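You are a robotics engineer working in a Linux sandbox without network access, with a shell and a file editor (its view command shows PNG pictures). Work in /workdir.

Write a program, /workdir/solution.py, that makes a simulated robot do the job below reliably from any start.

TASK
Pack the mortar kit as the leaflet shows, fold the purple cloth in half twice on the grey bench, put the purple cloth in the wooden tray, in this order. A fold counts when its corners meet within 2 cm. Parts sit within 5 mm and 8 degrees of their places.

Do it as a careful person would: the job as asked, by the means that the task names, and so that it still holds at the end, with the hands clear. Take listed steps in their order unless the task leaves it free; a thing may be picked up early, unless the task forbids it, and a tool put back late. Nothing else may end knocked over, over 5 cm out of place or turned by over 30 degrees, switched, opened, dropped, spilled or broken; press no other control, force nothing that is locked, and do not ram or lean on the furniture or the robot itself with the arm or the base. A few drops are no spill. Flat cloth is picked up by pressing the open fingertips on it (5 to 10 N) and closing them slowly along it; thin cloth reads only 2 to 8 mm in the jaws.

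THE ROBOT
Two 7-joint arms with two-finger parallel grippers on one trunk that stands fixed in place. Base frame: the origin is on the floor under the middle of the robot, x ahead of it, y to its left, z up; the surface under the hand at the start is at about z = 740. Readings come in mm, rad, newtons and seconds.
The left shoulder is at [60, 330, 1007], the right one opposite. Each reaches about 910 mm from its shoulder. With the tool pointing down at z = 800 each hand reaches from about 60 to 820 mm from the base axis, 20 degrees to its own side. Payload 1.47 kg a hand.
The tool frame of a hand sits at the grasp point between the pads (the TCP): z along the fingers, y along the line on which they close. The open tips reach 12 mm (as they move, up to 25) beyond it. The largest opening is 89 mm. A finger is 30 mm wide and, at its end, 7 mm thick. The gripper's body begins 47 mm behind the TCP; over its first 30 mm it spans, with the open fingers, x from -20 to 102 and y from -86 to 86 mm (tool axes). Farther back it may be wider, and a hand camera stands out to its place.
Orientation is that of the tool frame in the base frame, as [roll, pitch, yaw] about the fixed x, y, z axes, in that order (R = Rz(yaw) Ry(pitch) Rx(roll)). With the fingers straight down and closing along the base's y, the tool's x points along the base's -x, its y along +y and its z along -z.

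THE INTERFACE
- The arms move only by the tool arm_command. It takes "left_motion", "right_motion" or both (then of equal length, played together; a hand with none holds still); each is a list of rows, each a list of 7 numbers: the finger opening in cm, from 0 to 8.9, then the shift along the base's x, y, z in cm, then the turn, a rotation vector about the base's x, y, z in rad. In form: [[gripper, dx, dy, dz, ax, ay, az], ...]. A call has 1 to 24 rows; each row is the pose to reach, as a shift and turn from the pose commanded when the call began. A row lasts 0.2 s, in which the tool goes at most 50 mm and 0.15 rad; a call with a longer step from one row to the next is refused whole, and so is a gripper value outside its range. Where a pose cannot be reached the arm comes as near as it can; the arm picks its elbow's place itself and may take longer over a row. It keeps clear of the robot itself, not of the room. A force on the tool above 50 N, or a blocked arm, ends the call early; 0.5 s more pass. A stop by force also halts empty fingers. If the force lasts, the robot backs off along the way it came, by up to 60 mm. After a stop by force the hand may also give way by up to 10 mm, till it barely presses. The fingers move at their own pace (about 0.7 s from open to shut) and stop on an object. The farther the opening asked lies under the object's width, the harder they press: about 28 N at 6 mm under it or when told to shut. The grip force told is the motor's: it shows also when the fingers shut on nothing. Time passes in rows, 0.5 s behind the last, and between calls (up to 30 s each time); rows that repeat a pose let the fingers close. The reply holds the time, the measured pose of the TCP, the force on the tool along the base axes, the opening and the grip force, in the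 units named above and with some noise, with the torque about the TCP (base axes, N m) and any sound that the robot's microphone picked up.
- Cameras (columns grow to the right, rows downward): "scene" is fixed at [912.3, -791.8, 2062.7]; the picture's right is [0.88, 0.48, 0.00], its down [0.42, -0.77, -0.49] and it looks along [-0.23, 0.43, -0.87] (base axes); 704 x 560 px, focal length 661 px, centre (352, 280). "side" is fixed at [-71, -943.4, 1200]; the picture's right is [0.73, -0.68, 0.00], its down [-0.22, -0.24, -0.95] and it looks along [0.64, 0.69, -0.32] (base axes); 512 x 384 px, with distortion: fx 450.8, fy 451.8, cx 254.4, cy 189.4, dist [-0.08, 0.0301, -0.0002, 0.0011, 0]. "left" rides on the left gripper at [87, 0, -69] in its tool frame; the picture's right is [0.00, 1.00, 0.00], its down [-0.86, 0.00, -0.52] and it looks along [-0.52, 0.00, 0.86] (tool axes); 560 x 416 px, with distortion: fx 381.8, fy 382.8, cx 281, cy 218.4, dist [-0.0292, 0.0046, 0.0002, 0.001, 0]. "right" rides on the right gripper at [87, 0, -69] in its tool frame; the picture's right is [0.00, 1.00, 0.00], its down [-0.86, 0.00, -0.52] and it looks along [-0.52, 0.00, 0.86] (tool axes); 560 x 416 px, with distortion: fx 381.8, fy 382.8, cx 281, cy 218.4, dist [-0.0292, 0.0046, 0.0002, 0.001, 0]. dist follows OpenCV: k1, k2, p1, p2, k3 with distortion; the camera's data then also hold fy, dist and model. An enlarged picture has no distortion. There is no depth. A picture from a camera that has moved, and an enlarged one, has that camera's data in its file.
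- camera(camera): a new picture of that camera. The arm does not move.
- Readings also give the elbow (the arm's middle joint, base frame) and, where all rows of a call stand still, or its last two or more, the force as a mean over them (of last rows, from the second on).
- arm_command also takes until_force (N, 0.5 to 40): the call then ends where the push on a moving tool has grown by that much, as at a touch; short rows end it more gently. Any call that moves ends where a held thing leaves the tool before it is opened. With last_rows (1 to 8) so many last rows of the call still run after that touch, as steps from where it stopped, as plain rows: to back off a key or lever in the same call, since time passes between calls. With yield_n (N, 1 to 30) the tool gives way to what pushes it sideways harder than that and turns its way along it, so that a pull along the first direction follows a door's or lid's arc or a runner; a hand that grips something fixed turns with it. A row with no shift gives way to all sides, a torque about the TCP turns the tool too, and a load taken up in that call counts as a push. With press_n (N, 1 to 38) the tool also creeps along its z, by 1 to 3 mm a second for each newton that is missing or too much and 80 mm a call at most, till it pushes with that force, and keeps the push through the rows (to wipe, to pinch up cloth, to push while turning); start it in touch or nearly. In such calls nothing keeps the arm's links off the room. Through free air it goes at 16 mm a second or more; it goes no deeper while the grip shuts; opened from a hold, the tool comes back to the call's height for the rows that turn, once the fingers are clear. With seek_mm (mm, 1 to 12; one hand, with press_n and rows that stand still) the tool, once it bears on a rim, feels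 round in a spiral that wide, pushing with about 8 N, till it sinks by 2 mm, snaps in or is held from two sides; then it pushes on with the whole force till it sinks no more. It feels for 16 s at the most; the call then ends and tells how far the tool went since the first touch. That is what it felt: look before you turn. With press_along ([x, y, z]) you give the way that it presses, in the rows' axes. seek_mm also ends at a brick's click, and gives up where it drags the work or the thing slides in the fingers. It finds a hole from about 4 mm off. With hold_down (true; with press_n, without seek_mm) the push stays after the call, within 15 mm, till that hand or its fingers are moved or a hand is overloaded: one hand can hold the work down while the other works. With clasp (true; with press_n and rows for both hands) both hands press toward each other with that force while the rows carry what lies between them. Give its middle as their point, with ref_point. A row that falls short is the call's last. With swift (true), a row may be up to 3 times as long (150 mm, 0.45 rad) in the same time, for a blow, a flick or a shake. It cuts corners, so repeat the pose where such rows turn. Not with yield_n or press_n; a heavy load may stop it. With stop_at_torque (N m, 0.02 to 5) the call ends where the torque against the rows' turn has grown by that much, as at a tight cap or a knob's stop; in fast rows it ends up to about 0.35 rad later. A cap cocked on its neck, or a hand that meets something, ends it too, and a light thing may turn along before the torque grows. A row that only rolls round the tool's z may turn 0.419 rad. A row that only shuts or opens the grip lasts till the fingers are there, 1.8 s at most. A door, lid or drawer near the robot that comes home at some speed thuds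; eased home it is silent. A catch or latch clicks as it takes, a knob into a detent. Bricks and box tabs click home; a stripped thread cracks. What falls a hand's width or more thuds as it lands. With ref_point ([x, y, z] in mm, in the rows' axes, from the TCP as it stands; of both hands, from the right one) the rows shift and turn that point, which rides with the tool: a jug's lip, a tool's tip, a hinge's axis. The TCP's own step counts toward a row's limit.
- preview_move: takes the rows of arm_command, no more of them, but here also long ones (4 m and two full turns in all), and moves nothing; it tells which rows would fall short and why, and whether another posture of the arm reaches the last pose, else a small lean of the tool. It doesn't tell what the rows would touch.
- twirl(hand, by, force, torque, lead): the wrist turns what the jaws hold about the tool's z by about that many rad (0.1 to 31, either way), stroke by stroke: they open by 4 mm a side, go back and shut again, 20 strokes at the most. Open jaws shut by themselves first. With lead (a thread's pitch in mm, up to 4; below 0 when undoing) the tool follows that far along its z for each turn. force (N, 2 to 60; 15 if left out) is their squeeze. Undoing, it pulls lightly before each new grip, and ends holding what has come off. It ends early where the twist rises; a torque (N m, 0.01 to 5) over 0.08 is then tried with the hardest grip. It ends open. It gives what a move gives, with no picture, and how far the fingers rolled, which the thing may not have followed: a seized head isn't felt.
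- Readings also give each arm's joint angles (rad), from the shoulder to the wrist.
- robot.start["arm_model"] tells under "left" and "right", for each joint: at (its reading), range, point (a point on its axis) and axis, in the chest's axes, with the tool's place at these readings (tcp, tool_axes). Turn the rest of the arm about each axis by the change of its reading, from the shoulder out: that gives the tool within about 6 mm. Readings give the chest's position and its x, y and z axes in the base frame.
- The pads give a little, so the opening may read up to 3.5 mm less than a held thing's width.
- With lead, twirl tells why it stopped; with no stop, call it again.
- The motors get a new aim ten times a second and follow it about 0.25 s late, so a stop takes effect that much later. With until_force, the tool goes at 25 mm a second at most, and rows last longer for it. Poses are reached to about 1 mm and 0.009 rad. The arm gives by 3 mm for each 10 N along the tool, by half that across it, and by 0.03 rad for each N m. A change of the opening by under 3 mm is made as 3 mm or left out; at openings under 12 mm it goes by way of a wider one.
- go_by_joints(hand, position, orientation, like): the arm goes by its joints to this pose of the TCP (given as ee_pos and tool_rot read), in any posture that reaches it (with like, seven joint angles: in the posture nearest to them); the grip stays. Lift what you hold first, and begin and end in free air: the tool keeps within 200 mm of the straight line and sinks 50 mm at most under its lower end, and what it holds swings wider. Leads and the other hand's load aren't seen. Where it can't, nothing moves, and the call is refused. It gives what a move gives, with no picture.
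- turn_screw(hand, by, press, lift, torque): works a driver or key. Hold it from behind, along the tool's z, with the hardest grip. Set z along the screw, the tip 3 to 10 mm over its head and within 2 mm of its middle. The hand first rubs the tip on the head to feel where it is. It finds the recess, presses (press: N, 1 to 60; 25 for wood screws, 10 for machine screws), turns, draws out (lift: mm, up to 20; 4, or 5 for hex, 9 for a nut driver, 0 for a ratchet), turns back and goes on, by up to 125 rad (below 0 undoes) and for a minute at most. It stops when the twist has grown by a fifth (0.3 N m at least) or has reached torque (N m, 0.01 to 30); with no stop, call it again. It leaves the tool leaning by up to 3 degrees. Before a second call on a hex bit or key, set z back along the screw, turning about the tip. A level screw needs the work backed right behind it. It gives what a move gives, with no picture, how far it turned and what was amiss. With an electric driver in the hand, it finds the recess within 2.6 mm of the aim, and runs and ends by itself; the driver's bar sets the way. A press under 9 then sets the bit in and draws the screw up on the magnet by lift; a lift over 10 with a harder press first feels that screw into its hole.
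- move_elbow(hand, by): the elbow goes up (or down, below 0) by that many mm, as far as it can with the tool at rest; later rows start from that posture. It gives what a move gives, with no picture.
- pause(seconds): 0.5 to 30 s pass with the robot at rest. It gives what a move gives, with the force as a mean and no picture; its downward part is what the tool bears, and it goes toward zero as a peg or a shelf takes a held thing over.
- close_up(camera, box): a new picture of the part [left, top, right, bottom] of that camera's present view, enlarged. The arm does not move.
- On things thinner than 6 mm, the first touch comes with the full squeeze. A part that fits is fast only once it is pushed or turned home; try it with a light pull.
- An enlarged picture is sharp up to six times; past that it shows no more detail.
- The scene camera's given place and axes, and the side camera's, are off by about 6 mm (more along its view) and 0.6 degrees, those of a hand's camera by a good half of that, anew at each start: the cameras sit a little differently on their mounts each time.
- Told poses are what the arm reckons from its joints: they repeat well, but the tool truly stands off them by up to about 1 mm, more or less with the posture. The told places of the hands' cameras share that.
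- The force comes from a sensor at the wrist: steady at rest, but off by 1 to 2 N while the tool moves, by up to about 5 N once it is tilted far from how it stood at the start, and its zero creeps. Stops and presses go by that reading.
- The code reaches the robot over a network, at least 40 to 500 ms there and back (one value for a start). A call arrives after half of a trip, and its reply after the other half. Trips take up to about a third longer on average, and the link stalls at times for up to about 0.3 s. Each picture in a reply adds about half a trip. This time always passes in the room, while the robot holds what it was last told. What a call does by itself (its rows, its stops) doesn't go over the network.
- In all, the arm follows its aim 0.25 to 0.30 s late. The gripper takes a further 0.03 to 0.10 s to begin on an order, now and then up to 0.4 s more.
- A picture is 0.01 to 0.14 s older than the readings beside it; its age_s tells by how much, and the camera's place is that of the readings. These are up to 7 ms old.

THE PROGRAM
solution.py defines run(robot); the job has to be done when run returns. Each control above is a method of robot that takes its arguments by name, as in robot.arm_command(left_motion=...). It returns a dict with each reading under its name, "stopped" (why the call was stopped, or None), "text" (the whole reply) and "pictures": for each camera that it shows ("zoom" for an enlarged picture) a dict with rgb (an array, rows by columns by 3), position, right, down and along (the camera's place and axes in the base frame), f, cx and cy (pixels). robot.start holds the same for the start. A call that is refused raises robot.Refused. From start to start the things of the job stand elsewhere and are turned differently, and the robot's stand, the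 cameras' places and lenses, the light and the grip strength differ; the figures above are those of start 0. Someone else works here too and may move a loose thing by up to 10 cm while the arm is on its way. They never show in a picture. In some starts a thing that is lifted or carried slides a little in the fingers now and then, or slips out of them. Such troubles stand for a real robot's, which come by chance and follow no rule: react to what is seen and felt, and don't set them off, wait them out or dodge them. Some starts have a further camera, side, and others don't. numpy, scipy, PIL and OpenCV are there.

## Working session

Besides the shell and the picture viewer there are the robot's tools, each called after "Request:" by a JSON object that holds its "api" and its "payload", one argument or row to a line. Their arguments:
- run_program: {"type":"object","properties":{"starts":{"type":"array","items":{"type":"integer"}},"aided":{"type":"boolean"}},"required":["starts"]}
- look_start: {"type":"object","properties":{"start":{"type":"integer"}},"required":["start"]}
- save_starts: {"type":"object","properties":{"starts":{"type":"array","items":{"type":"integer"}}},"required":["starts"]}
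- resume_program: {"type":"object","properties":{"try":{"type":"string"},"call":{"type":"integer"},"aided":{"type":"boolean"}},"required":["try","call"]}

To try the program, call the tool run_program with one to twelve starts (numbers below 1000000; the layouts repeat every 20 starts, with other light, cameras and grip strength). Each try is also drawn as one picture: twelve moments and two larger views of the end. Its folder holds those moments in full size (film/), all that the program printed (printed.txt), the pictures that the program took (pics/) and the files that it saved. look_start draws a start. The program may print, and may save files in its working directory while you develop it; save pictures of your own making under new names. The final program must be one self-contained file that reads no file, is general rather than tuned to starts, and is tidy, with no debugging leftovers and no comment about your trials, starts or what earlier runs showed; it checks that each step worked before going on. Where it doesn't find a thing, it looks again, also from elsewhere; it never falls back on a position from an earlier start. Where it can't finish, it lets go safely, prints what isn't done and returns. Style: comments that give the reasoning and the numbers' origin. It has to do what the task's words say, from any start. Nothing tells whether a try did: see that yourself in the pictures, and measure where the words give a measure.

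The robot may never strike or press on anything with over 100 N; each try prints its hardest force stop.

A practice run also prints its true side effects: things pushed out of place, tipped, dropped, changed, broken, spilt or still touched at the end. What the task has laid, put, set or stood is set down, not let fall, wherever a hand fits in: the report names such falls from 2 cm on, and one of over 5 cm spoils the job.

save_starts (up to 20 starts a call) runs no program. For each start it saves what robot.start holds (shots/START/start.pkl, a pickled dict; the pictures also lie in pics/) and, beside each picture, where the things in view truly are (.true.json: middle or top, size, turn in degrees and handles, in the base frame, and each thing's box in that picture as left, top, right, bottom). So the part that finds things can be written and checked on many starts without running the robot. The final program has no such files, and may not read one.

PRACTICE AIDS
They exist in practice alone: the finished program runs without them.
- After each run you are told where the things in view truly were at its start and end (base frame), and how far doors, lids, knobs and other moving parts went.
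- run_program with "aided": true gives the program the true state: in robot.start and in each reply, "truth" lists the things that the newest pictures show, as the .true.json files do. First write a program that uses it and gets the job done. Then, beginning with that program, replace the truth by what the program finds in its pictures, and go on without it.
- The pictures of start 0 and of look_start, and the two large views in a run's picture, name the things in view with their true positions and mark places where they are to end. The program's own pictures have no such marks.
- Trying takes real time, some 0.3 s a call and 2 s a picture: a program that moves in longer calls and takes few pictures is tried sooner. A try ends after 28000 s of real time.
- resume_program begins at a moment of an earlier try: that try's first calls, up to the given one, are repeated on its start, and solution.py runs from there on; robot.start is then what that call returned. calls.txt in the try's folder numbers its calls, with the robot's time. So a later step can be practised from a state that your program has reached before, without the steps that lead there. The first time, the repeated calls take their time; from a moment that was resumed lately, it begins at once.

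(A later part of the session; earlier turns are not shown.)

```bash
cd /workdir && cat src/a_head.py src/b_arms.py src/c_view.py src/d_calib.py
```

```text
"""Pack the mortar kit, fold the purple cloth twice and lay it in the wooden tray.

Lengths are in mm and angles in degrees, in the base frame, unless a name says otherwise.
Everything is found with the two hand cameras, which first calibrate themselves on the
bench.  The left hand packs the kit; both hands fold and carry the cloth.
"""
from collections import namedtuple

import cv2
import numpy as np
from scipy import ndimage, optimize
from scipy.spatial.transform import Rotation as Rot

BENCH = 740.0                       # height of the bench top, from the robot's description
UP = np.array([0.0, 0.0, 1.0])
SHOULDER = {"left": np.array([60.0, 330.0, 1007.0]), "right": np.array([60.0, -330.0, 1007.0])}


class GiveUp(Exception):
    """A step cannot be finished; the text says why."""


def unit(v):
    return np.asarray(v, float) / max(np.linalg.norm(v), 1e-9)


def heading(angle):
    """The level unit vector at this azimuth."""
    return np.array([np.cos(np.radians(angle)), np.sin(np.radians(angle)), 0.0])


def azimuth(v):
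    return float(np.degrees(np.arctan2(v[1], v[0])))


def wrap(angle, about=0.0, period=360.0):
    """The equivalent of an angle that is nearest to `about`."""
    return about + (angle - about + period / 2) % period - period / 2


def spin(angle):
    return Rot.from_euler("z", angle, degrees=True)


def at_height(p, z):
    return np.array([p[0], p[1], z], float)


# ---------------------------------------------------------------------------- arms
# A hand's pose is seven numbers: the place of the shut fingertips (x, y, z), the azimuth of
# the gripper's camera side, the lean (by how many degrees the fingers point toward +x and
# toward +y) and the opening.

TIP = np.array([0.0, 0.0, 25.0])    # the shut fingertips lie this far beyond the TCP
REACH = 690.0                       # level reach from the shoulder, 30 short of a straight elbow
WRIST_RANGE = 155.0                 # the last joint turns +-175 degrees; keep a margin


def tip_short(opening):
    """The fingers swing on links, so open tips end this much short of shut ones (touched off)."""
    return 25.0 - np.interp(opening, [0, 11, 20, 30, 45, 60, 75, 89],
                            [24.3, 25, 25.2, 25, 23.6, 21.4, 17, 12.2])


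def tool_rotation(yaw, lean_x=0.0, lean_y=0.0):
    down = Rot.from_euler("x", 180, degrees=True)
    return Rot.from_rotvec([lean_y, -lean_x, 0], degrees=True) * spin(yaw) * down


def pose(p, yaw, opening, lean=(0.0, 0.0)):
    return np.r_[p, yaw, lean[:2], opening].astype(float)


def bearing(hand, p):
    return azimuth(np.asarray(p)[:2] - SHOULDER[hand][:2])


def in_reach(hand, p):
    """The point itself, or the nearest one that the hand reaches pointing down."""
    d = np.asarray(p, float) - SHOULDER[hand]
    # The wrist is 272 above the fingertips and 76 short of them; upper arm and forearm add up to 649.
    most = min(REACH, 76 + np.sqrt(630 ** 2 - (d[2] + 272) ** 2))
    return at_height(SHOULDER[hand][:2] + unit(d[:2]) * np.clip(np.linalg.norm(d[:2]), 190, most), p[2])


def between(a, b, step=45.0, rows=1):
    """Rows from pose a (left out) to pose b, within a row's limits of 50 mm and 0.15 rad."""
    turn = np.linalg.norm(b[3:6] - a[3:6])
    way = np.linalg.norm(b[:3] - a[:3]) + np.radians(np.linalg.norm(b[4:6] - a[4:6])) * TIP[2]
    return list(np.linspace(a, b, max(rows, int(way / step) + 1, int(turn / 7.5) + 1) + 1)[1:])


class Arms:
    """Moves the hands by absolute poses and keeps the latest readings."""

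    def __init__(self, robot):
        self.robot = robot
        self.state = robot.start
        self.camera = {hand: Camera() for hand in SHOULDER}
        self.opening = {hand: 89.0 for hand in SHOULDER}        # as last ordered
        self.aim = {hand: None for hand in SHOULDER}            # ordered pose, where it is known

    def rotation(self, hand):
        return Rot.from_euler("xyz", self.state[hand + "_tool_rot"])

    def tip(self, hand):
        return np.array(self.state[hand + "_ee_pos"]) + self.rotation(hand).apply(TIP)

    def width(self, hand):
        return float(self.state[hand + "_gripper_width"])

    def grips(self, hand):
        """Whether something keeps the jaws from their order.  Cloth reads 2 or more, and nothing reads 0."""
        return self.width(hand) > self.opening[hand] + 1.0

    def measured(self, hand):
        fingers = self.rotation(hand).apply(UP)
        lean = unit(fingers[:2]) * np.degrees(np.arccos(np.clip(-fingers[2], -1, 1)))
        upright = Rot.from_rotvec([lean[1], -lean[0], 0], degrees=True).inv() * self.rotation(hand)
        # The last joint tells which of the yaw's equivalents the wrist is really at.
        roll = np.degrees(self.state[hand + "_joint angles"][6]) * (1 if hand == "left" else -1)
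        yaw = wrap(azimuth(upright.apply([1, 0, 0])), roll + bearing(hand, self.tip(hand)))
        return pose(self.tip(hand), yaw, self.opening[hand], lean)

    def now(self, hand):
        """The pose that the next rows start from."""
        return self.measured(hand) if self.aim[hand] is None else self.aim[hand].copy()

    def play(self, paths, **options):
        """Run rows of poses (hand -> rows).  Returns why the arm stopped early, or None."""
        count = max(len(rows) for rows in paths.values())
        for first in range(0, count, 24):
            motion, last = {}, {}
            for hand, rows in paths.items():
                start = self.now(hand)
                turn0 = tool_rotation(*start[3:6])
                motion[hand + "_motion"] = []
                for i in range(first, min(first + 24, count)):
                    last[hand] = np.array(rows[min(i, len(rows) - 1)], float)
                    turn = tool_rotation(*last[hand][3:6])
                    shift = last[hand][:3] - turn.apply(TIP) - start[:3] + turn0.apply(TIP)
                    motion[hand + "_motion"].append([float(np.clip(last[hand][6] / 10, 0, 8.9)),
                                                     *(shift / 10), *(turn * turn0.inv()).as_rotvec()])
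            self.state = self.robot.arm_command(**motion, **options)
            why = self.state["stopped"]
            for hand, row in last.items():
                self.opening[hand] = row[6]
                miss = np.linalg.norm(self.tip(hand) - row[:3])
                # After a stop or a press the robot has chosen its own aim: go by the readings.
                self.aim[hand] = None if why or options or miss > 1.8 else row
                if miss > 12 and not why and "press_n" not in options:
                    why = "fell short"
            if why:
                return why
        return None

    def target(self, hand, to=None, by=(0, 0, 0), yaw=None, lean=None, opening=None):
        """The present pose with some of its parts replaced."""
        a = self.now(hand)
        return pose((a[:3] if to is None else to) + np.asarray(by, float), a[3] if yaw is None else yaw,
                    a[6] if opening is None else opening, a[4:6] if lean is None else lean)

    def go(self, goals, step=45.0, rows=1, **options):
        """Move the hands (hand -> pose) in straight lines, together."""
        rows = max(len(between(self.now(h), goal, step, rows)) for h, goal in goals.items())
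        return self.play({h: between(self.now(h), goal, step, rows) for h, goal in goals.items()}, **options)

    def move(self, hand, step=45.0, rows=1, **parts):
        return self.go({hand: self.target(hand, **parts)}, step, rows)

    def through(self, stations, step=45.0):
        """Move the hands through several stations (each hand -> pose) in as few calls as possible."""
        last, paths = {hand: self.now(hand) for hand in stations[0]}, {hand: [] for hand in stations[0]}
        for goals in stations:
            rows = max(len(between(last[hand], goal, step)) for hand, goal in goals.items())
            for hand, goal in goals.items():
                paths[hand] += between(last[hand], goal, step, rows)
            last = goals
        return self.play(paths)

    def touch(self, hand, depth=20.0, force=3.0):
        """Lower the hand slowly till it meets something.  Returns whether it did."""
        return bool(self.go({hand: self.target(hand, by=-UP * depth)}, step=2.0, until_force=force))

    def twisted(self, hand):
        """Whether the elbow has wandered far to one side; the third joint reads 0 when it is upright."""
        return abs(self.state[hand + "_joint angles"][2]) > 1.0

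    def settle(self, hand, p, yaw):
        """Go to an upright pose with the elbow above the line from shoulder to wrist.

        The arm picks its own elbow during rows and can wander to a joint's limit.  This plane
        posture is far from all of them.  The link lengths are those of the arm model.
        """
        side = 1 if hand == "left" else -1
        d = np.asarray(p) + TIP - SHOULDER[hand]
        out, up = np.hypot(d[0], d[1]) - 76.0, d[2] + 247.0
        span, upper, fore = np.hypot(out, up), 297.7, 351.2
        j2 = np.pi / 2 - np.arctan2(up, out) - 0.177 - np.arccos(
            np.clip((upper ** 2 + span ** 2 - fore ** 2) / (2 * upper * span), -1, 1))
        j4 = 3.541 - np.arccos(np.clip((upper ** 2 + fore ** 2 - span ** 2) / (2 * upper * fore), -1, 1))
        swing = np.radians(bearing(hand, p))
        like = [-side * swing, j2, 0.0, j4, 0.0, np.pi - j2 - j4, side * (np.radians(yaw) - swing)]
        try:
            self.state = self.robot.go_by_joints(
                hand=hand, position=[float(v) for v in p + TIP], like=[float(v) for v in like],
                orientation=[float(v) for v in tool_rotation(yaw).as_euler("xyz")])
            self.aim[hand] = None
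        except self.robot.Refused:
            self.move(hand, to=p, yaw=yaw, lean=(0, 0))

    def look(self, hand):
        picture = self.robot.camera(camera=hand)["pictures"][hand]
        return View(picture, self.camera[hand], self.tip(hand), self.rotation(hand), self.width(hand))


# ---------------------------------------------------------------------------- pictures

def blur(image, sigma):
    return cv2.GaussianBlur(image.astype(np.float32), (0, 0), sigma)


def tint(rgb):
    """Redness and blueness, log(R/G) and log(B/G), which shade hardly changes."""
    log = np.log(rgb + 8)
    return log[..., 0] - log[..., 1], log[..., 2] - log[..., 1]


def edge_tensor(rgb, sigma):
    """Products (rows-rows, rows-columns, columns-columns) of the colour gradient.

    Logarithms make it independent of the light.  Hue counts double, as shadows change it little.
    """
    log = np.log(blur(rgb, sigma) + 15)
    mean = log.mean(axis=2, keepdims=True)
    down, right = np.gradient((mean + 2 * (log - mean)) * sigma / np.sqrt(3), axis=(0, 1))
    return np.dstack([(down * down).sum(2), (down * right).sum(2), (right * right).sum(2)]).astype(np.float32)


def saturate(strength):
    """An edge's worth from 0 to 1; a step of a fifth in brightness gets half marks."""
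    return strength / (strength + 0.08)


class Grid:
    """Level cells between two corners; rows run along x, columns along y."""

    def __init__(self, low, high, step):
        self.low, self.step = np.array(low[:2], float), step
        self.shape = tuple(int(n) + 1 for n in (np.array(high[:2]) - self.low) / step)

    def place(self, cells, z):
        xy = self.low + self.step * np.asarray(cells, float)
        return np.concatenate([xy, np.full(xy.shape[:-1] + (1,), z)], -1)

    def points(self, z):
        return self.place(np.moveaxis(np.indices(self.shape), 0, -1), z)

    def cell(self, points):
        return (np.asarray(points, float)[..., :2] - self.low) / self.step


class Camera:
    """What has been learnt about a hand's camera."""

    def __init__(self):
        self.mount = np.zeros(6)    # shift (mm) and turn (rad) from the told place, in its own axes
        self.white = np.ones(3)     # the colour in which it shows the grey bench


class View:
    """A hand camera's picture with its geometry."""

    def __init__(self, picture, camera, tip, rotation, width):
        self.raw = np.asarray(picture["rgb"]).astype(np.float32)
        self.told_place = np.array(picture["position"], float)
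        self.told_axes = np.column_stack([picture["right"], picture["down"], picture["along"]])
        self.focal = np.array([picture["f"], picture.get("fy", picture["f"])], float)
        self.centre = np.array([picture["cx"], picture["cy"]], float)
        self.lens = np.array(picture.get("dist", np.zeros(5)), float)
        self.tip, self.rotation, self.width = tip, rotation, width
        self.correct(camera)

    def remount(self, mount):
        self.place = self.told_place + self.told_axes @ mount[:3]
        self.axes = self.told_axes @ Rot.from_rotvec(mount[3:]).as_matrix()

    def correct(self, camera):
        self.remount(camera.mount)
        self.rgb = (self.raw / camera.white).astype(np.float32)
        self.tensors = {}
        # The pixels that the fingers do not hide; a finger is 30 wide and thickens from 7.
        outline = np.array([(15, -1, 0), (15, 8, 0), (-15, -1, 0), (-15, 8, 0), (15, 16, -22),
                            (-15, -1, -60), (15, -1, -60), (15, 22, -60)], float)
        fingers = [self.tip + self.rotation.apply(
            (outline + [0, self.width / 2, -tip_short(self.width)]) * [1, side, 1]) for side in (-1, 1)]
        self.free = np.ones(self.raw.shape[:2], np.uint8)
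        self.hide(fingers)

    def hide(self, solids):
        """Disregard what these convex solids cover."""
        for solid in solids:
            hull = cv2.convexHull(self.project(solid).astype(np.int32))
            cv2.fillConvexPoly(self.free, hull, 0)
            cv2.polylines(self.free, [hull], True, 0, 5)
        self.tensors = {}

    def project(self, points):
        c = (np.asarray(points, float) - self.place) @ self.axes
        # Clipping keeps points far outside the view from folding back in through the lens terms.
        x, y = np.moveaxis(np.clip(c[..., :2] / np.maximum(c[..., 2:], 1.0), -1.6, 1.6), -1, 0)
        k1, k2, p1, p2, k3 = self.lens
        r2 = x * x + y * y
        radial = 1 + r2 * (k1 + r2 * (k2 + r2 * k3))
        bent = np.stack([x * radial + 2 * p1 * x * y + p2 * (r2 + 2 * x * x),
                         y * radial + p1 * (r2 + 2 * y * y) + 2 * p2 * x * y], -1)
        return bent * self.focal + self.centre

    def lift(self, pixels, z):
        """The points at height z that these pixels show."""
        matrix = np.array([[self.focal[0], 0, self.centre[0]], [0, self.focal[1], self.centre[1]], [0, 0, 1]])
        flat = cv2.undistortPoints(np.asarray(pixels, float).reshape(-1, 1, 2), matrix, self.lens)[:, 0]
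        rays = np.c_[flat, np.ones(len(flat))] @ self.axes.T
        return self.place + rays * ((z - self.place[2]) / rays[:, 2])[:, None]

    def edges(self, sigma):
        if sigma not in self.tensors:
            self.tensors[sigma] = edge_tensor(self.rgb, sigma)
            self.tensors[sigma][self.free == 0] = np.nan
        return self.tensors[sigma]

    def chart(self, grid, z):
        """The picture redrawn on a level grid at height z, and the cells that it shows well."""
        points, height = grid.points(z), self.place[2] - z
        pixels = self.project(points).astype(np.float32)
        seen = cv2.remap(self.free, pixels, None, cv2.INTER_NEAREST, borderValue=0) > 0
        seen &= np.linalg.norm(points - self.place, axis=2) < 1.7 * height
        smooth = blur(self.rgb, 0.3 * grid.step * self.focal[0] / height)
        return cv2.remap(smooth, pixels, None, cv2.INTER_LINEAR, borderMode=cv2.BORDER_REPLICATE), seen


# ---------------------------------------------------------------------------- calibration
# A hand camera sits some 3.5 mm and 0.35 degrees off its told place, more than the parts'
# clearance.  The bench's grain must look the same from every pose, which gives the error.

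def bench_colour(views):
    """The commonest greyish colour in views of the bench, scaled to leave green as it is."""
    charts = [view.chart(Grid((300, -600), (750, 560), 5.0), BENCH) for view in views]
    tints = np.column_stack(tint(np.concatenate([rgb[seen] for rgb, seen in charts])))
    counts, *edges = np.histogram2d(*tints.T, bins=40, range=[[-0.4, 0.4]] * 2)
    peak = np.unravel_index(blur(counts, 1).argmax(), counts.shape)
    near = np.linalg.norm(tints - [edges[0][peak[0]], edges[1][peak[1]]], axis=1) < 0.08
    red, blue = np.median(tints[near], axis=0)
    return np.exp([red, 0, blue])


def grain_matches(views, search):
    """Pixels that show the same spot of the bench: (view, pixel, view, pixel, weight) tuples."""
    grid, half = Grid((200, -700), (900, 700), 1.25), 14
    charts = []
    for view in views:
        rgb, seen = view.chart(grid, BENCH)
        # Only the bench is both grey and flat; parts, cloth and board stand above it.
        smooth = blur(rgb, 2) + 5
        grey = (smooth.max(2) < 1.25 * smooth.min(2)) & (smooth.min(2) > 25)
        light = np.log(rgb.mean(2) + 10)
        window = np.ones((2 * half + 1,) * 2, np.uint8)
        charts.append((blur(light, 1) - blur(light, 6),
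                       cv2.erode((seen & grey).astype(np.uint8), window, borderValue=0) > 0))
    matches, wide = [], half + search
    for i, (first, good_first) in enumerate(charts):
        for j, (second, good_second) in enumerate(charts[:i]):
            both = np.zeros(grid.shape, bool)
            both[wide:-wide:half, wide:-wide:half] = (good_first & good_second)[wide:-wide:half, wide:-wide:half]
            found = []
            for r, c in np.argwhere(both):
                fit = cv2.matchTemplate(second[r - wide:r + wide + 1, c - wide:c + wide + 1],
                                        first[r - half:r + half + 1, c - half:c + half + 1], cv2.TM_CCOEFF_NORMED)
                u, v = np.unravel_index(fit.argmax(), fit.shape)
                if fit[u, v] < 0.75 or not (0 < u < 2 * search and 0 < v < 2 * search):
                    continue
                # A parabola through the peak gives its place and how sharp it is each way.
                s = fit[u - 1:u + 2, v - 1:v + 2].astype(float)
                cross = (s[0, 2] + s[2, 0] - s[0, 0] - s[2, 2]) / 4
                curve = np.array([[2 * s[1, 1] - s[0, 1] - s[2, 1], cross], [cross, 2 * s[1, 1] - s[1, 0] - s[1, 2]]])
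                if np.linalg.eigvalsh(curve)[0] > 0.004:
                    peak = np.linalg.solve(curve, [(s[2, 1] - s[0, 1]) / 2, (s[1, 2] - s[1, 0]) / 2])
                    found.append(((r, c), (r + u - search, c + v - search) + peak,
                                  np.linalg.cholesky(curve / np.trace(curve))))
            if len(found) >= 5:
                here, there, weight = map(np.array, zip(*found))
                matches.append((views[i], views[i].project(grid.place(here, BENCH)),
                                views[j], views[j].project(grid.place(there, BENCH)), weight))
    return matches


def calibrate(camera, views):
    """Learn a camera's colour cast and mounting error from views at different turns of the wrist."""
    spread = np.array([3.5] * 3 + [0.006] * 3)

    def misfit(mount):
        for view in views:
            view.remount(mount * spread)
        gaps = [np.einsum("ni,nij->nj", (a.lift(p, BENCH) - b.lift(q, BENCH))[:, :2], weight)
                for a, p, b, q, weight in matches]
        return np.r_[np.concatenate(gaps).ravel(), 0.15 * mount]

    camera.white = camera.white * bench_colour(views)
    for search, scale in ((10, 1.5), (3, 0.3)):
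        for view in views:
            view.correct(camera)
        matches = grain_matches(views, search)
        if sum(len(match[1]) for match in matches) >= 40:
            camera.mount = spread * optimize.least_squares(
                misfit, camera.mount / spread, loss="cauchy", f_scale=scale).x
    for view in views:
        view.correct(camera)
```

```bash
cd /workdir && cat src/e_shapes.py src/f_things.py
```

```text
# ---------------------------------------------------------------------------- shapes
# Things are located by laying their known outlines over a picture's edges.  The sizes were
# measured in calibrated pictures.  A shape's origin is the middle of its underside.

def ring(radius, z, at=(0.0, 0.0)):
    turns = np.linspace(0, 2 * np.pi, 49)
    return np.c_[at[0] + radius * np.cos(turns), at[1] + radius * np.sin(turns), np.full(49, z)]


def drum(radius, low, high):
    return np.r_[ring(radius, low), ring(radius, high)]


def contour(profile, z, at=(0.0, 0.0)):
    """The closed outline of something symmetric about its length, from (x, half width) pairs."""
    side = np.array(profile, float)
    loop = np.r_[side, side[::-1] * [1, -1], side[:1]] + at
    return np.c_[loop, np.full(len(loop), z)]


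def block(profile, low, high):
    return np.r_[contour(profile, low), contour(profile, high)]


def octagonal(profile):
    """A stretch of the pestle, from (x, half width across the flats) pairs."""
    turns = np.radians(22.5 + 45 * np.arange(8))
    return np.array([(x, 1.082 * r * np.cos(t), 11 + 1.082 * r * np.sin(t)) for x, r in profile for t in turns])


def dotted(line, spacing):
    """Evenly spaced points on a line, and its direction at each."""
    way = np.r_[0, np.cumsum(np.linalg.norm(np.diff(line, axis=0), axis=1) + 1e-6)]
    stops = np.arange(spacing / 2, way[-1], spacing)
    leg = np.searchsorted(way, stops) - 1
    along = (line[leg + 1] - line[leg]) / (way[leg + 1] - way[leg])[:, None]
    return line[leg] + along * (stops - way[leg])[:, None], along


class Shape:
    """A rigid thing's looks.

    plan: level outlines, the outermost first, by which it is spotted from afar.
    solids: convex pieces, which show their common silhouette.
    lines: edges that show from anywhere above.
    colour(redness, blueness): whether a pixel may belong to it.
    period: the turn after which it looks the same; 0 for a round thing.
    end_colours: the colours that the two ends of a long thing must have, the lower x first.
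    stubs: further solids, which stand out only when it has tipped over.
    """

    def __init__(self, plan, solids, lines, colour, period, end_colours=(), stubs=()):
        self.plan, self.solids, self.lines, self.colour, self.period = plan, solids, lines, colour, period
        self.whole = [*solids, *stubs]
        self.outer = np.concatenate(self.whole + lines)     # points whose hull holds all of it
        self.height = self.outer[:, 2].max()
        self.radius = np.linalg.norm(plan[0][:, :2], axis=1).max()
        cells = Grid(plan[0].min(0), plan[0].max(0), 4.0).points(plan[0][0, 2]).reshape(-1, 3)
        border = plan[0][:, :2].astype(np.float32)
        self.inside = cells[[cv2.pointPolygonTest(border, (x, y), True) > 2 for x, y, _ in cells]]
        self.patches = [(self.inside, colour)] + [(self.inside[side * self.inside[:, 0] > 34], end_colour)
                                                  for side, end_colour in zip((-1, 1), end_colours) if end_colour]

    def outline(self, view, place, turn, spacing=2.0):
        """Points on the visible edges, and the edges' directions, in the shape's own axes."""
        top, hulls = turn.apply(UP), []
        strokes = [dotted(line, spacing) for line in self.lines if top @ unit(view.place - place) > 0.25]
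        for solid in self.solids if top[2] > 0.9 else self.whole:
            pixels = view.project(place + turn.apply(solid)).astype(np.float32)
            order = cv2.convexHull(pixels, returnPoints=False)[:, 0]
            hulls.append((pixels[order], solid[np.r_[order, order[0]]]))
        for own, (_, border) in enumerate(hulls):
            points, along = dotted(border, spacing)
            keep = np.ones(len(points), bool)
            for other, _ in hulls[:own] + hulls[own + 1:len(self.solids)]:
                keep &= np.array([cv2.pointPolygonTest(other, (u, v), True)
                                  for u, v in view.project(place + turn.apply(points))]) < -0.5
            strokes.append((points[keep], along[keep]))
        return tuple(np.concatenate(column) for column in zip(*strokes))

    def colour_share(self, views, place, turn):
        """How much of the worst patch has the right colour, as far as the views show it."""
        shares = []
        for points, colour in self.patches:
            marks = []
            for view in views:
                pixels = view.project(place + turn.apply(points)).astype(np.float32)[None]
                shown = cv2.remap(view.free, pixels, None, cv2.INTER_NEAREST, borderValue=0) > 0
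                marks += list(colour(*tint(cv2.remap(view.rgb, pixels, None, cv2.INTER_LINEAR)[shown])))
            if len(marks) >= 5:
                shares.append(np.mean(marks))
        return float(min(shares, default=0.0))


def spot(shape, views, grid, base, count=3):
    """The likeliest places and turns of a shape that stands at height base, by template matching."""
    maps, cover = np.zeros(grid.shape + (3,), np.float32), np.zeros(grid.shape + (1,), np.float32)
    for view in views:
        rgb, seen = view.chart(grid, base + shape.plan[0][0, 2])
        seen = ndimage.binary_erosion(seen, iterations=2)[..., None]
        xx, xy, yy = np.moveaxis(edge_tensor(rgb, 1), -1, 0)
        size = np.hypot(xx - yy, 2 * xy) + 1e-9
        worth = saturate(np.sqrt(size)) / size
        # An edge's normal is held as the cosine and sine of twice its angle, so its sign is of no account.
        maps += seen * np.dstack([(xx - yy) * worth, 2 * xy * worth, shape.colour(*tint(rgb))])
        cover += seen
    maps = cv2.split(maps / np.maximum(cover, 1))
    half = int(shape.radius / grid.step) + 2
    points, along = (np.concatenate(column) for column in zip(*[dotted(line, 1.0) for line in shape.plan]))

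    def correlate(image, where, weights):
        kernel = np.zeros((2 * half + 1,) * 2, np.float32)
        np.add.at(kernel, tuple(np.round(where[:, :2].T / grid.step).astype(int) + half), weights / len(where))
        return cv2.filter2D(image, -1, kernel, borderType=cv2.BORDER_CONSTANT)

    best, best_yaw = np.zeros(grid.shape), np.zeros(grid.shape)
    # From one turn to the next the shape's far end moves by three cells.
    for yaw in np.arange(0, max(shape.period, 1), np.degrees(3 * grid.step / shape.radius)):
        where, angle = spin(yaw).apply(points), 2 * (np.arctan2(along[:, 1], along[:, 0]) + np.radians(yaw))
        edges = correlate(maps[0], where, -np.cos(angle)) + correlate(maps[1], where, -np.sin(angle))
        score = edges * correlate(maps[2], spin(yaw).apply(shape.inside), 1.0)
        best_yaw[score > best] = yaw
        best = np.maximum(best, score)
    peaks = np.argwhere((best == ndimage.maximum_filter(best, 9)) & (best > 0.05))
    peaks = sorted(map(tuple, peaks), key=lambda cell: -best[cell])[:count]
    return [(grid.place(cell, base), best_yaw[cell]) for cell in peaks]


def edge_support(view, points, directions, sigma):
    """How clearly (0 to 1) an edge runs through each point; NaN where the view cannot tell."""
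    pixels = view.project(points)
    along = view.project(points + 0.5 * directions) - pixels
    along /= np.linalg.norm(along, axis=-1, keepdims=True) + 1e-9
    tensor = cv2.remap(view.edges(sigma), pixels.reshape(-1, points.shape[-2], 2).astype(np.float32), None,
                       cv2.INTER_LINEAR, borderValue=(np.nan,) * 3).reshape(pixels.shape[:-1] + (3,))
    yy, xy, xx = np.moveaxis(tensor, -1, 0)
    u, v = along[..., 0], along[..., 1]
    across = np.sqrt(np.maximum(xx * v * v - 2 * xy * u * v + yy * u * u, 0))
    lengthwise = np.sqrt(np.maximum(xx * u * u + 2 * xy * u * v + yy * v * v, 0))
    return saturate(np.maximum(across - lengthwise, 0))


def fit(shape, views, posed, ranges, least=0.25):
    """Search the pose that puts a shape's outline on the edges in the views.

    posed(q) gives the shape's place and turn for the unknowns q, which are searched from
    -range to +range; a unit of each should move the outline by about 1 mm.
    Returns the unknowns and the outline's mean support, 0 if less than the `least` share of it shows.
    """
    ranges = np.array(ranges, float)

    def outlines(q, spacing):
        found = [(view, *shape.outline(view, *posed(q), spacing)) for view in views]
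        return [entry for entry in found if len(entry[1])]

    def support(trials, edges, width):
        poses = [posed(q) for q in trials]
        places = np.array([place for place, _ in poses])[:, None]
        turns = np.array([turn.as_matrix().T for _, turn in poses])
        marks = [np.full((len(trials), 1), np.nan)]
        for view, points, directions in edges:
            scale = view.focal[0] / np.linalg.norm(places[0] - view.place)
            sigma = max(1, int(round(width * scale)))
            marks.append(edge_support(view, places + points @ turns, directions @ turns, sigma))
        return np.concatenate(marks, axis=1)

    def score(trials, edges, width):
        # What cannot be seen counts as middling; of equal poses the one nearest the guess wins.
        return np.nan_to_num(support(trials, edges, width), nan=0.25).mean(1) - 1e-4 * np.abs(trials).sum(1)

    # A grid of at most about 1500 poses on blurred edges, then a climb on sharper and sharper ones.
    step = max(1.5, (np.prod(2 * ranges + 1) / 1500) ** (1 / len(ranges)))
    axes = [np.linspace(-r, r, 2 * int(np.ceil(r / step)) + 1) for r in ranges]
    trials = np.stack(np.meshgrid(*axes), -1).reshape(-1, len(ranges))
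    q = trials[score(trials, outlines(0 * ranges, 4.0), step / 2).argmax()]
    moves = np.stack(np.meshgrid(*[[0, -1, 1]] * len(ranges)), -1).reshape(-1, len(ranges)) * (ranges > 0)
    while step > 0.15:
        step /= 2
        edges = outlines(q, 2.0)
        for _ in range(4):
            best = score(q + moves * step, edges, step / 2).argmax()
            q = q + moves[best] * step
            if best == 0:
                break
    marks = support([q], edges, 0)[0]
    seen = np.isfinite(marks)
    return q, float(marks[seen].mean()) if seen.sum() > min(80, least * len(marks) / len(views)) else 0.0


# ---------------------------------------------------------------------------- the things
# Long parts lie along their own x, with the handle toward +x.  The board's x runs toward the
# pockets' handle ends and its y from the scoop's pocket toward the pestle's.  Colours are
# redness and blueness against the grey bench, with wide margins round the measured ones.

def brass(red, blue):       # measured (0.23, -0.9); paler in a highlight, duller in deep shade
    return (blue < -0.3) & (red > -0.05) & (red < -0.55 * blue)


def orange(red, blue):      # the cover (0.27, -0.45)
    return (red > 0.17) & (red < 0.42) & (blue < -0.2) & (blue > -0.65)


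def pale_wood(red, blue):   # the scoop (0.15, -0.3) and the tray (0.18, -0.31)
    return (red > 0.05) & (red < 0.27) & (blue < -0.14) & (blue > -0.58)


def steel(red, blue):       # the sieve (0, -0.09)
    return (np.abs(red) < 0.09) & (blue < 0.15) & (blue > -0.3)


def blue_paint(red, blue):  # the end of the brush's handle (-0.39, 0.44)
    return (red < -0.06) & (blue > 0.12)


def brush_colour(red, blue):    # with pale wood, a yellowish ferrule and bristles
    return ((red > -0.08) & (red < 0.2) & (blue < -0.06) & (blue > -0.65)) | blue_paint(red, blue)


def board_colour(red, blue):    # brown (0.3, -0.31) with green floors (-0.21, -0.15)
    return ((red > 0.2) & (blue < -0.12) & (blue > -0.52)) | ((red < -0.12) & (blue < 0))


def purple(red, blue):      # the cloth's ground (0.58, 0.37)
    return (red > 0.35) & (blue > 0.05)


BOARD_TOP = 28.0
PESTLE_HEAD = np.array([(20, 7.3), (36.5, 11), (48, 11), (52.3, 8.7), (55, 2)])
BRUSH_TOP = [(-11, 21), (-3.5, 21), (9.5, 9), (53.5, 9)]
BRUSH_PAINT_EDGE = np.array([(31.5, -9, 13.5), (31.5, 9, 13.5)])
SCOOP_HOLLOW = contour([(-48, 12), (-13, 12), (-6, 8), (-4.5, 0)], 17)[:-1]
BOARD_LINES = [
    contour([(-106.3, 88), (106.3, 88)], BOARD_TOP),
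    ring(30.7, BOARD_TOP, (-66.6, 49.6)),
    contour([(-57.1, 13.2), (57.1, 13.2)], BOARD_TOP, (37.5, 52.6)),
    contour([(-57.3, 22.3), (9.2, 22.3), (9.2, 10.7), (57.3, 10.7)], BOARD_TOP, (8.0, -9.3)),
    contour([(-51.7, 16.7), (1.7, 16.7), (1.7, 8.7), (51.7, 8.7)], BOARD_TOP, (17.5, -62.3))]
TRAY_RIM = [(-130, 104), (-127, 110), (-121, 112.5), (121, 112.5), (127, 110), (130, 104)]
SHAPES = {
    "board": Shape(BOARD_LINES, [], BOARD_LINES, board_colour, 360),
    "tray": Shape([contour(TRAY_RIM, 28)], [block(TRAY_RIM, 0, 28)], [], pale_wood, 180),
    "mortar": Shape([ring(28, 45), ring(23, 45)], [drum(28, 1, 45)], [ring(28, 45), ring(23.3, 45)], brass, 0),
    "sieve": Shape([ring(28, 28), ring(18.5, 28)], [drum(28, 13, 28)],
                   [ring(28, 28), ring(19.3, 28), ring(18, 26.5)], steel, 0, stubs=[drum(20.5, 0, 13)]),
    "cover": Shape([ring(28, 12)], [drum(28, 7, 12.5)], [ring(7, 29)], orange, 0,
                   stubs=[drum(17, 0, 7), drum(9, 12, 29)]),
    "pestle": Shape([contour(np.r_[PESTLE_HEAD[::-1] * [-1, 1], PESTLE_HEAD], 11)],
                    [octagonal(PESTLE_HEAD), octagonal(PESTLE_HEAD * [-1, 1]), octagonal([(-21, 7.3), (21, 7.3)])],
                    [], brass, 180),
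    "brush": Shape([contour([(-53.5, 14.5), (-11, 15), *BRUSH_TOP], 11)],
                   [block([(9, 9), (53.5, 9)], 1, 13), block(BRUSH_TOP[:3], 0, 14),
                    block([(-53.5, 14.5), (-10, 15)], 2, 12)], [contour(BRUSH_TOP, 14), BRUSH_PAINT_EDGE],
                   brush_colour, 360, (None, blue_paint)),
    "scoop": Shape([contour([(-49, 15), (0, 15), (0, 7), (50, 7)], 12)],
                   [block([(-49, 15), (0, 15)], 2, 16), block([(-1, 7), (50, 7)], 2, 13)],
                   [SCOOP_HOLLOW], pale_wood, 360, (pale_wood, pale_wood)),
}


class Thing:
    """Where a thing stands, and how well that fits the pictures.  A turn is given only if it lies tipped."""

    def __init__(self, name, place, yaw, score=1.0, turn=None):
        self.name, self.shape, self.place, self.yaw, self.score = name, SHAPES[name], place, yaw, score
        self.tipped = turn is not None
        self.turn = turn if self.tipped else spin(yaw)
        self.middle = self.world(UP * self.shape.height / 2)

    def world(self, points):
        return self.place + self.turn.apply(points)

    def own(self, points):
        return self.turn.inv().apply(points - self.place)

    def gap(self, point):
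        """How far a point is outside its footprint; below 0 inside."""
        return -cv2.pointPolygonTest(self.shape.plan[0][:, :2].astype(np.float32), tuple(self.own(point)[:2]), True)

    def covers(self, point, margin=0.0):
        return self.gap(point) < margin

    def top_points(self):
        """Points all over its footprint, at the height of its top."""
        points = np.r_[self.shape.inside, dotted(self.shape.plan[0], 4.0)[0]]
        points[:, 2] = self.shape.height
        return self.world(points)

    def refitted(self, views, reach, rise=0.0):
        """The best pose in the views within reach of this one; rise frees the height as well."""
        degrees = np.degrees(1 / self.shape.radius)

        def posed(q):
            return self.place + q[:3], spin(self.yaw + q[3] * degrees)

        q, score = fit(self.shape, views, posed, [reach, reach, rise, reach if self.shape.period else 0])
        share = self.shape.colour_share(views, *posed(q))
        return Thing(self.name, self.place + q[:3], self.yaw + q[3] * degrees, score * min(1.0, share / 0.6))


def candidates(name, views, low, high, base=BENCH):
    """Fitted poses of a thing between two corners, the best first."""
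    shape = SHAPES[name]
    grid = Grid(np.array(low[:2]) - shape.radius, np.array(high[:2]) + shape.radius, 2.0 if shape.radius < 80 else 3.0)
    found = [Thing(name, place, yaw).refitted(views, 4.0) for place, yaw in spot(shape, views, grid, base)]
    return sorted(found, key=lambda thing: -thing.score)


def attitudes(shape):
    """Ways for a part to lie, so close together that its outline changes by under 10 from one to the next."""
    if shape.period:
        # A long part may lie on its side, unless it is alike all round, or with an end up on the board.
        angles = [(roll, pitch, yaw) for roll in ((0, 70, -70) if shape.period == 360 else (0,))
                  for pitch in (0, 18, -18) for yaw in range(0, shape.period, 10)]
    else:
        angles = [(0, tilt, yaw) for tilt in range(0, 181, 20)
                  for yaw in np.arange(0, 360, 18 / max(np.sin(np.radians(tilt)), 0.05))]
    return Rot.from_euler("xyz", angles, degrees=True)


def fitted_any_way_up(name, views, middle, turn):
    """The best pose of a part near this one, with all the freedom that its looks can tell."""
    shape = SHAPES[name]

    def posed(q):
        turned = turn * Rot.from_rotvec(q[3:] / [shape.plan[0][:, 1].max(), shape.radius, shape.radius])
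        return middle + q[:3] - turned.apply(UP * shape.height / 2), turned

    q, score = fit(shape, views, posed, [3, 3, 3, 3 * (shape.period != 180), 3, 3 * (shape.period != 0)])
    place, turn = posed(q)
    score *= min(1.0, shape.colour_share(views, place, turn) / 0.6)
    along, across, top = turn.as_matrix().T
    # Turned over, a part has fewer lines to match and gets its marks more easily.
    score -= 0.08 * (top[2] < -0.3)
    # Up to 10 degrees the jaws and the seat set it right; a long part's roll is known only to 15.
    level = top[2] > 0 and np.hypot(along[2], across[2] * (0.4 if shape.period else 1)) < np.sin(np.radians(10))
    return Thing(name, place, azimuth(along), score, None if level else turn)


def fallen_candidates(name, views, around, reach, board):
    """Fitted poses of a part that may lie any way up, on the bench or on the board and what that holds."""
    shape, found = SHAPES[name], []
    half, grid = UP * shape.height / 2, Grid(around[:2] - reach, around[:2] + reach, 4.0)
    middles = np.concatenate([grid.points(BENCH + height).reshape(-1, 3) for height in range(7, 85, 5)])
    scales = [view.focal[0] / np.linalg.norm(around - view.place) for view in views]
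    # Trying every attitude is slow, so places of another colour are left out.  One view may be edge-on.
    shares = [ndimage.map_coordinates(
        blur(shape.colour(*tint(view.rgb)) | (view.free == 0), 0.4 * shape.plan[0][:, 1].max() * scale),
        view.project(middles).T[::-1], order=0, cval=1) for view, scale in zip(views, scales)]
    middles = middles[(np.min(shares, axis=0) > 0.3) & (np.median(shares, axis=0) > 0.6)]
    on_board = np.all(np.abs(board.own(middles)[:, :2]) < board.shape.plan[0][:, :2].max(0) + 15, axis=1)
    for turn in attitudes(shape):
        clear = middles[:, 2] + turn.apply(shape.outer - half)[:, 2].min() - BENCH
        # OpenCV's remap takes 32766 rows at most; the highest places, which come last, are the least likely.
        resting = middles[(clear > -2.5) & (clear < np.where(on_board, 55, 2.5))][:32000]
        if len(resting):
            marks = []
            for view, scale in zip(views, scales):
                points, along = shape.outline(view, around - turn.apply(half), turn, 7.0)
                marks.append(edge_support(view, resting[:, None] + turn.apply(points - half), turn.apply(along),
                                          max(round(1.6 * scale), 1)))
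            scores = np.nan_to_num(np.concatenate(marks, axis=1), nan=0.15).mean(1)
            found.append((scores.max(), resting[scores.argmax()], turn))
    return [fitted_any_way_up(name, views, middle, turn * Rot.from_euler("x", flip, degrees=True))
            for _, middle, turn in sorted(found, key=lambda entry: -entry[0])[:6] for flip in (0, 180)]


CLOTH_GRID = Grid((200, -720), (950, 520), 1.0)
HEM = 13.0      # the purple strip between each short edge of the cloth and its dark band


class Outline:
    """A level rectangle with the axes ahead and left, and the sides depth and length along them."""

    def __init__(self, centre, yaw, depth, length):
        self.centre, self.yaw, self.depth, self.length = centre, yaw, depth, length
        self.ahead, self.left = heading(yaw), heading(yaw + 90)


class Cloth(Outline):
    """The cloth as seen from above, however it is folded.

    corners: near right, far right, far left and near left.
    square: the share of its hull that the corners' quadrangle takes up, 0.95 with its wavy hems.
    whole: whether the views showed all four corners and a little round them.
    """

    def __init__(self, mask, ground, seen, z, yaw):
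        self.mask, self.ground, self.seen = mask, ground, seen
        self.points = CLOTH_GRID.place(np.argwhere(mask), z)
        hull = cv2.convexHull(self.points[:, :2].astype(np.float32))
        yaw = wrap(cv2.minAreaRect(hull)[2], yaw, 90)
        diagonals = np.array([heading(yaw + turn) for turn in (-135, -45, 45, 135)])
        self.corners = c = self.points[(self.points @ diagonals.T).argmax(0)]
        across, along = (c[1] + c[2] - c[0] - c[3]) / 2, (c[2] + c[3] - c[0] - c[1]) / 2
        super().__init__(c.mean(0), azimuth(along) - 90, np.cross(across, unit(along))[2], np.linalg.norm(along))
        self.square = self.depth * self.length / cv2.contourArea(hull)
        around = CLOTH_GRID.cell(c[:, None] + 8 * diagonals).reshape(-1, 2).T
        self.whole = bool(ndimage.map_coordinates(seen, around, order=0).all())

    def edge(self, through, out):
        """Where the outline crosses the line through a point in the direction out, a finger wide."""
        offsets = self.points - through
        lane = np.abs(offsets @ np.cross(UP, out)) < 15
        return through + out * np.percentile(offsets[lane] @ out, 99.8)

    def has_moved(self, view):
        """Whether a later view differs in a patch over 20 wide, more than raised edges seem to shift."""
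        rgb, seen = view.chart(CLOTH_GRID, self.centre[2])
        differs = (purple(*tint(rgb)) != self.ground) & seen & self.seen
        return ndimage.distance_transform_edt(differs).max() > 10

    def band_span(self):
        """How far the patterned dark band spreads along the length, slivers at the edges apart."""
        band = np.argwhere(ndimage.distance_transform_edt(self.mask & ~self.ground) > 5)
        return np.ptp(CLOTH_GRID.place(band, 0) @ self.left) if len(band) else 0.0

    def hem_ends(self, view, back):
        """How far the top layer and the longest layer reach past the far left corner, `back` behind it.

        Going out from the middle, the top layer shows its purple ground, its dark band and its hem.
        """
        way, lane = np.arange(-110, 15, 0.5), back + np.arange(-3, 4)
        points = self.corners[2] + UP * 3 + way[:, None, None] * self.left - lane[:, None] * self.ahead
        rgb = cv2.remap(view.rgb, view.project(points).astype(np.float32), None, cv2.INTER_LINEAR).mean(axis=1)
        changes = way[np.flatnonzero(np.diff(ndimage.median_filter(purple(*tint(rgb)), 5)))]
        return (changes[1] + HEM, changes[-1]) if len(changes) >= 3 else (0.0, 0.0)


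def find_cloth(views, z=BENCH + 2, yaw=0.0):
    """The cloth in the views, or None.  All its colours are bluer than bench and wood by 0.3 or more."""
    votes, cover = np.zeros(CLOTH_GRID.shape + (2,)), np.zeros(CLOTH_GRID.shape + (1,))
    for view in views:
        rgb, seen = view.chart(CLOTH_GRID, z)
        votes += np.dstack(tint(rgb)) * seen[..., None]
        cover += seen[..., None]
    red, blue = np.moveaxis(votes / np.maximum(cover, 1), -1, 0)
    ground = purple(red, blue)
    labels, count = ndimage.label(ndimage.binary_opening((blue > 0.16) | ground))
    # The brush's handle is blue too, but only the cloth has purple.  Deep shade can hide the dark
    # band, so a piece as small as a stretch of the hem counts.
    sizes = np.bincount(labels[ground], minlength=count + 1)
    mask = ndimage.binary_fill_holes((sizes > 400)[labels] & (labels > 0))
    return Cloth(mask, ground, cover[..., 0] > 0, z, yaw) if mask.any() else None
```

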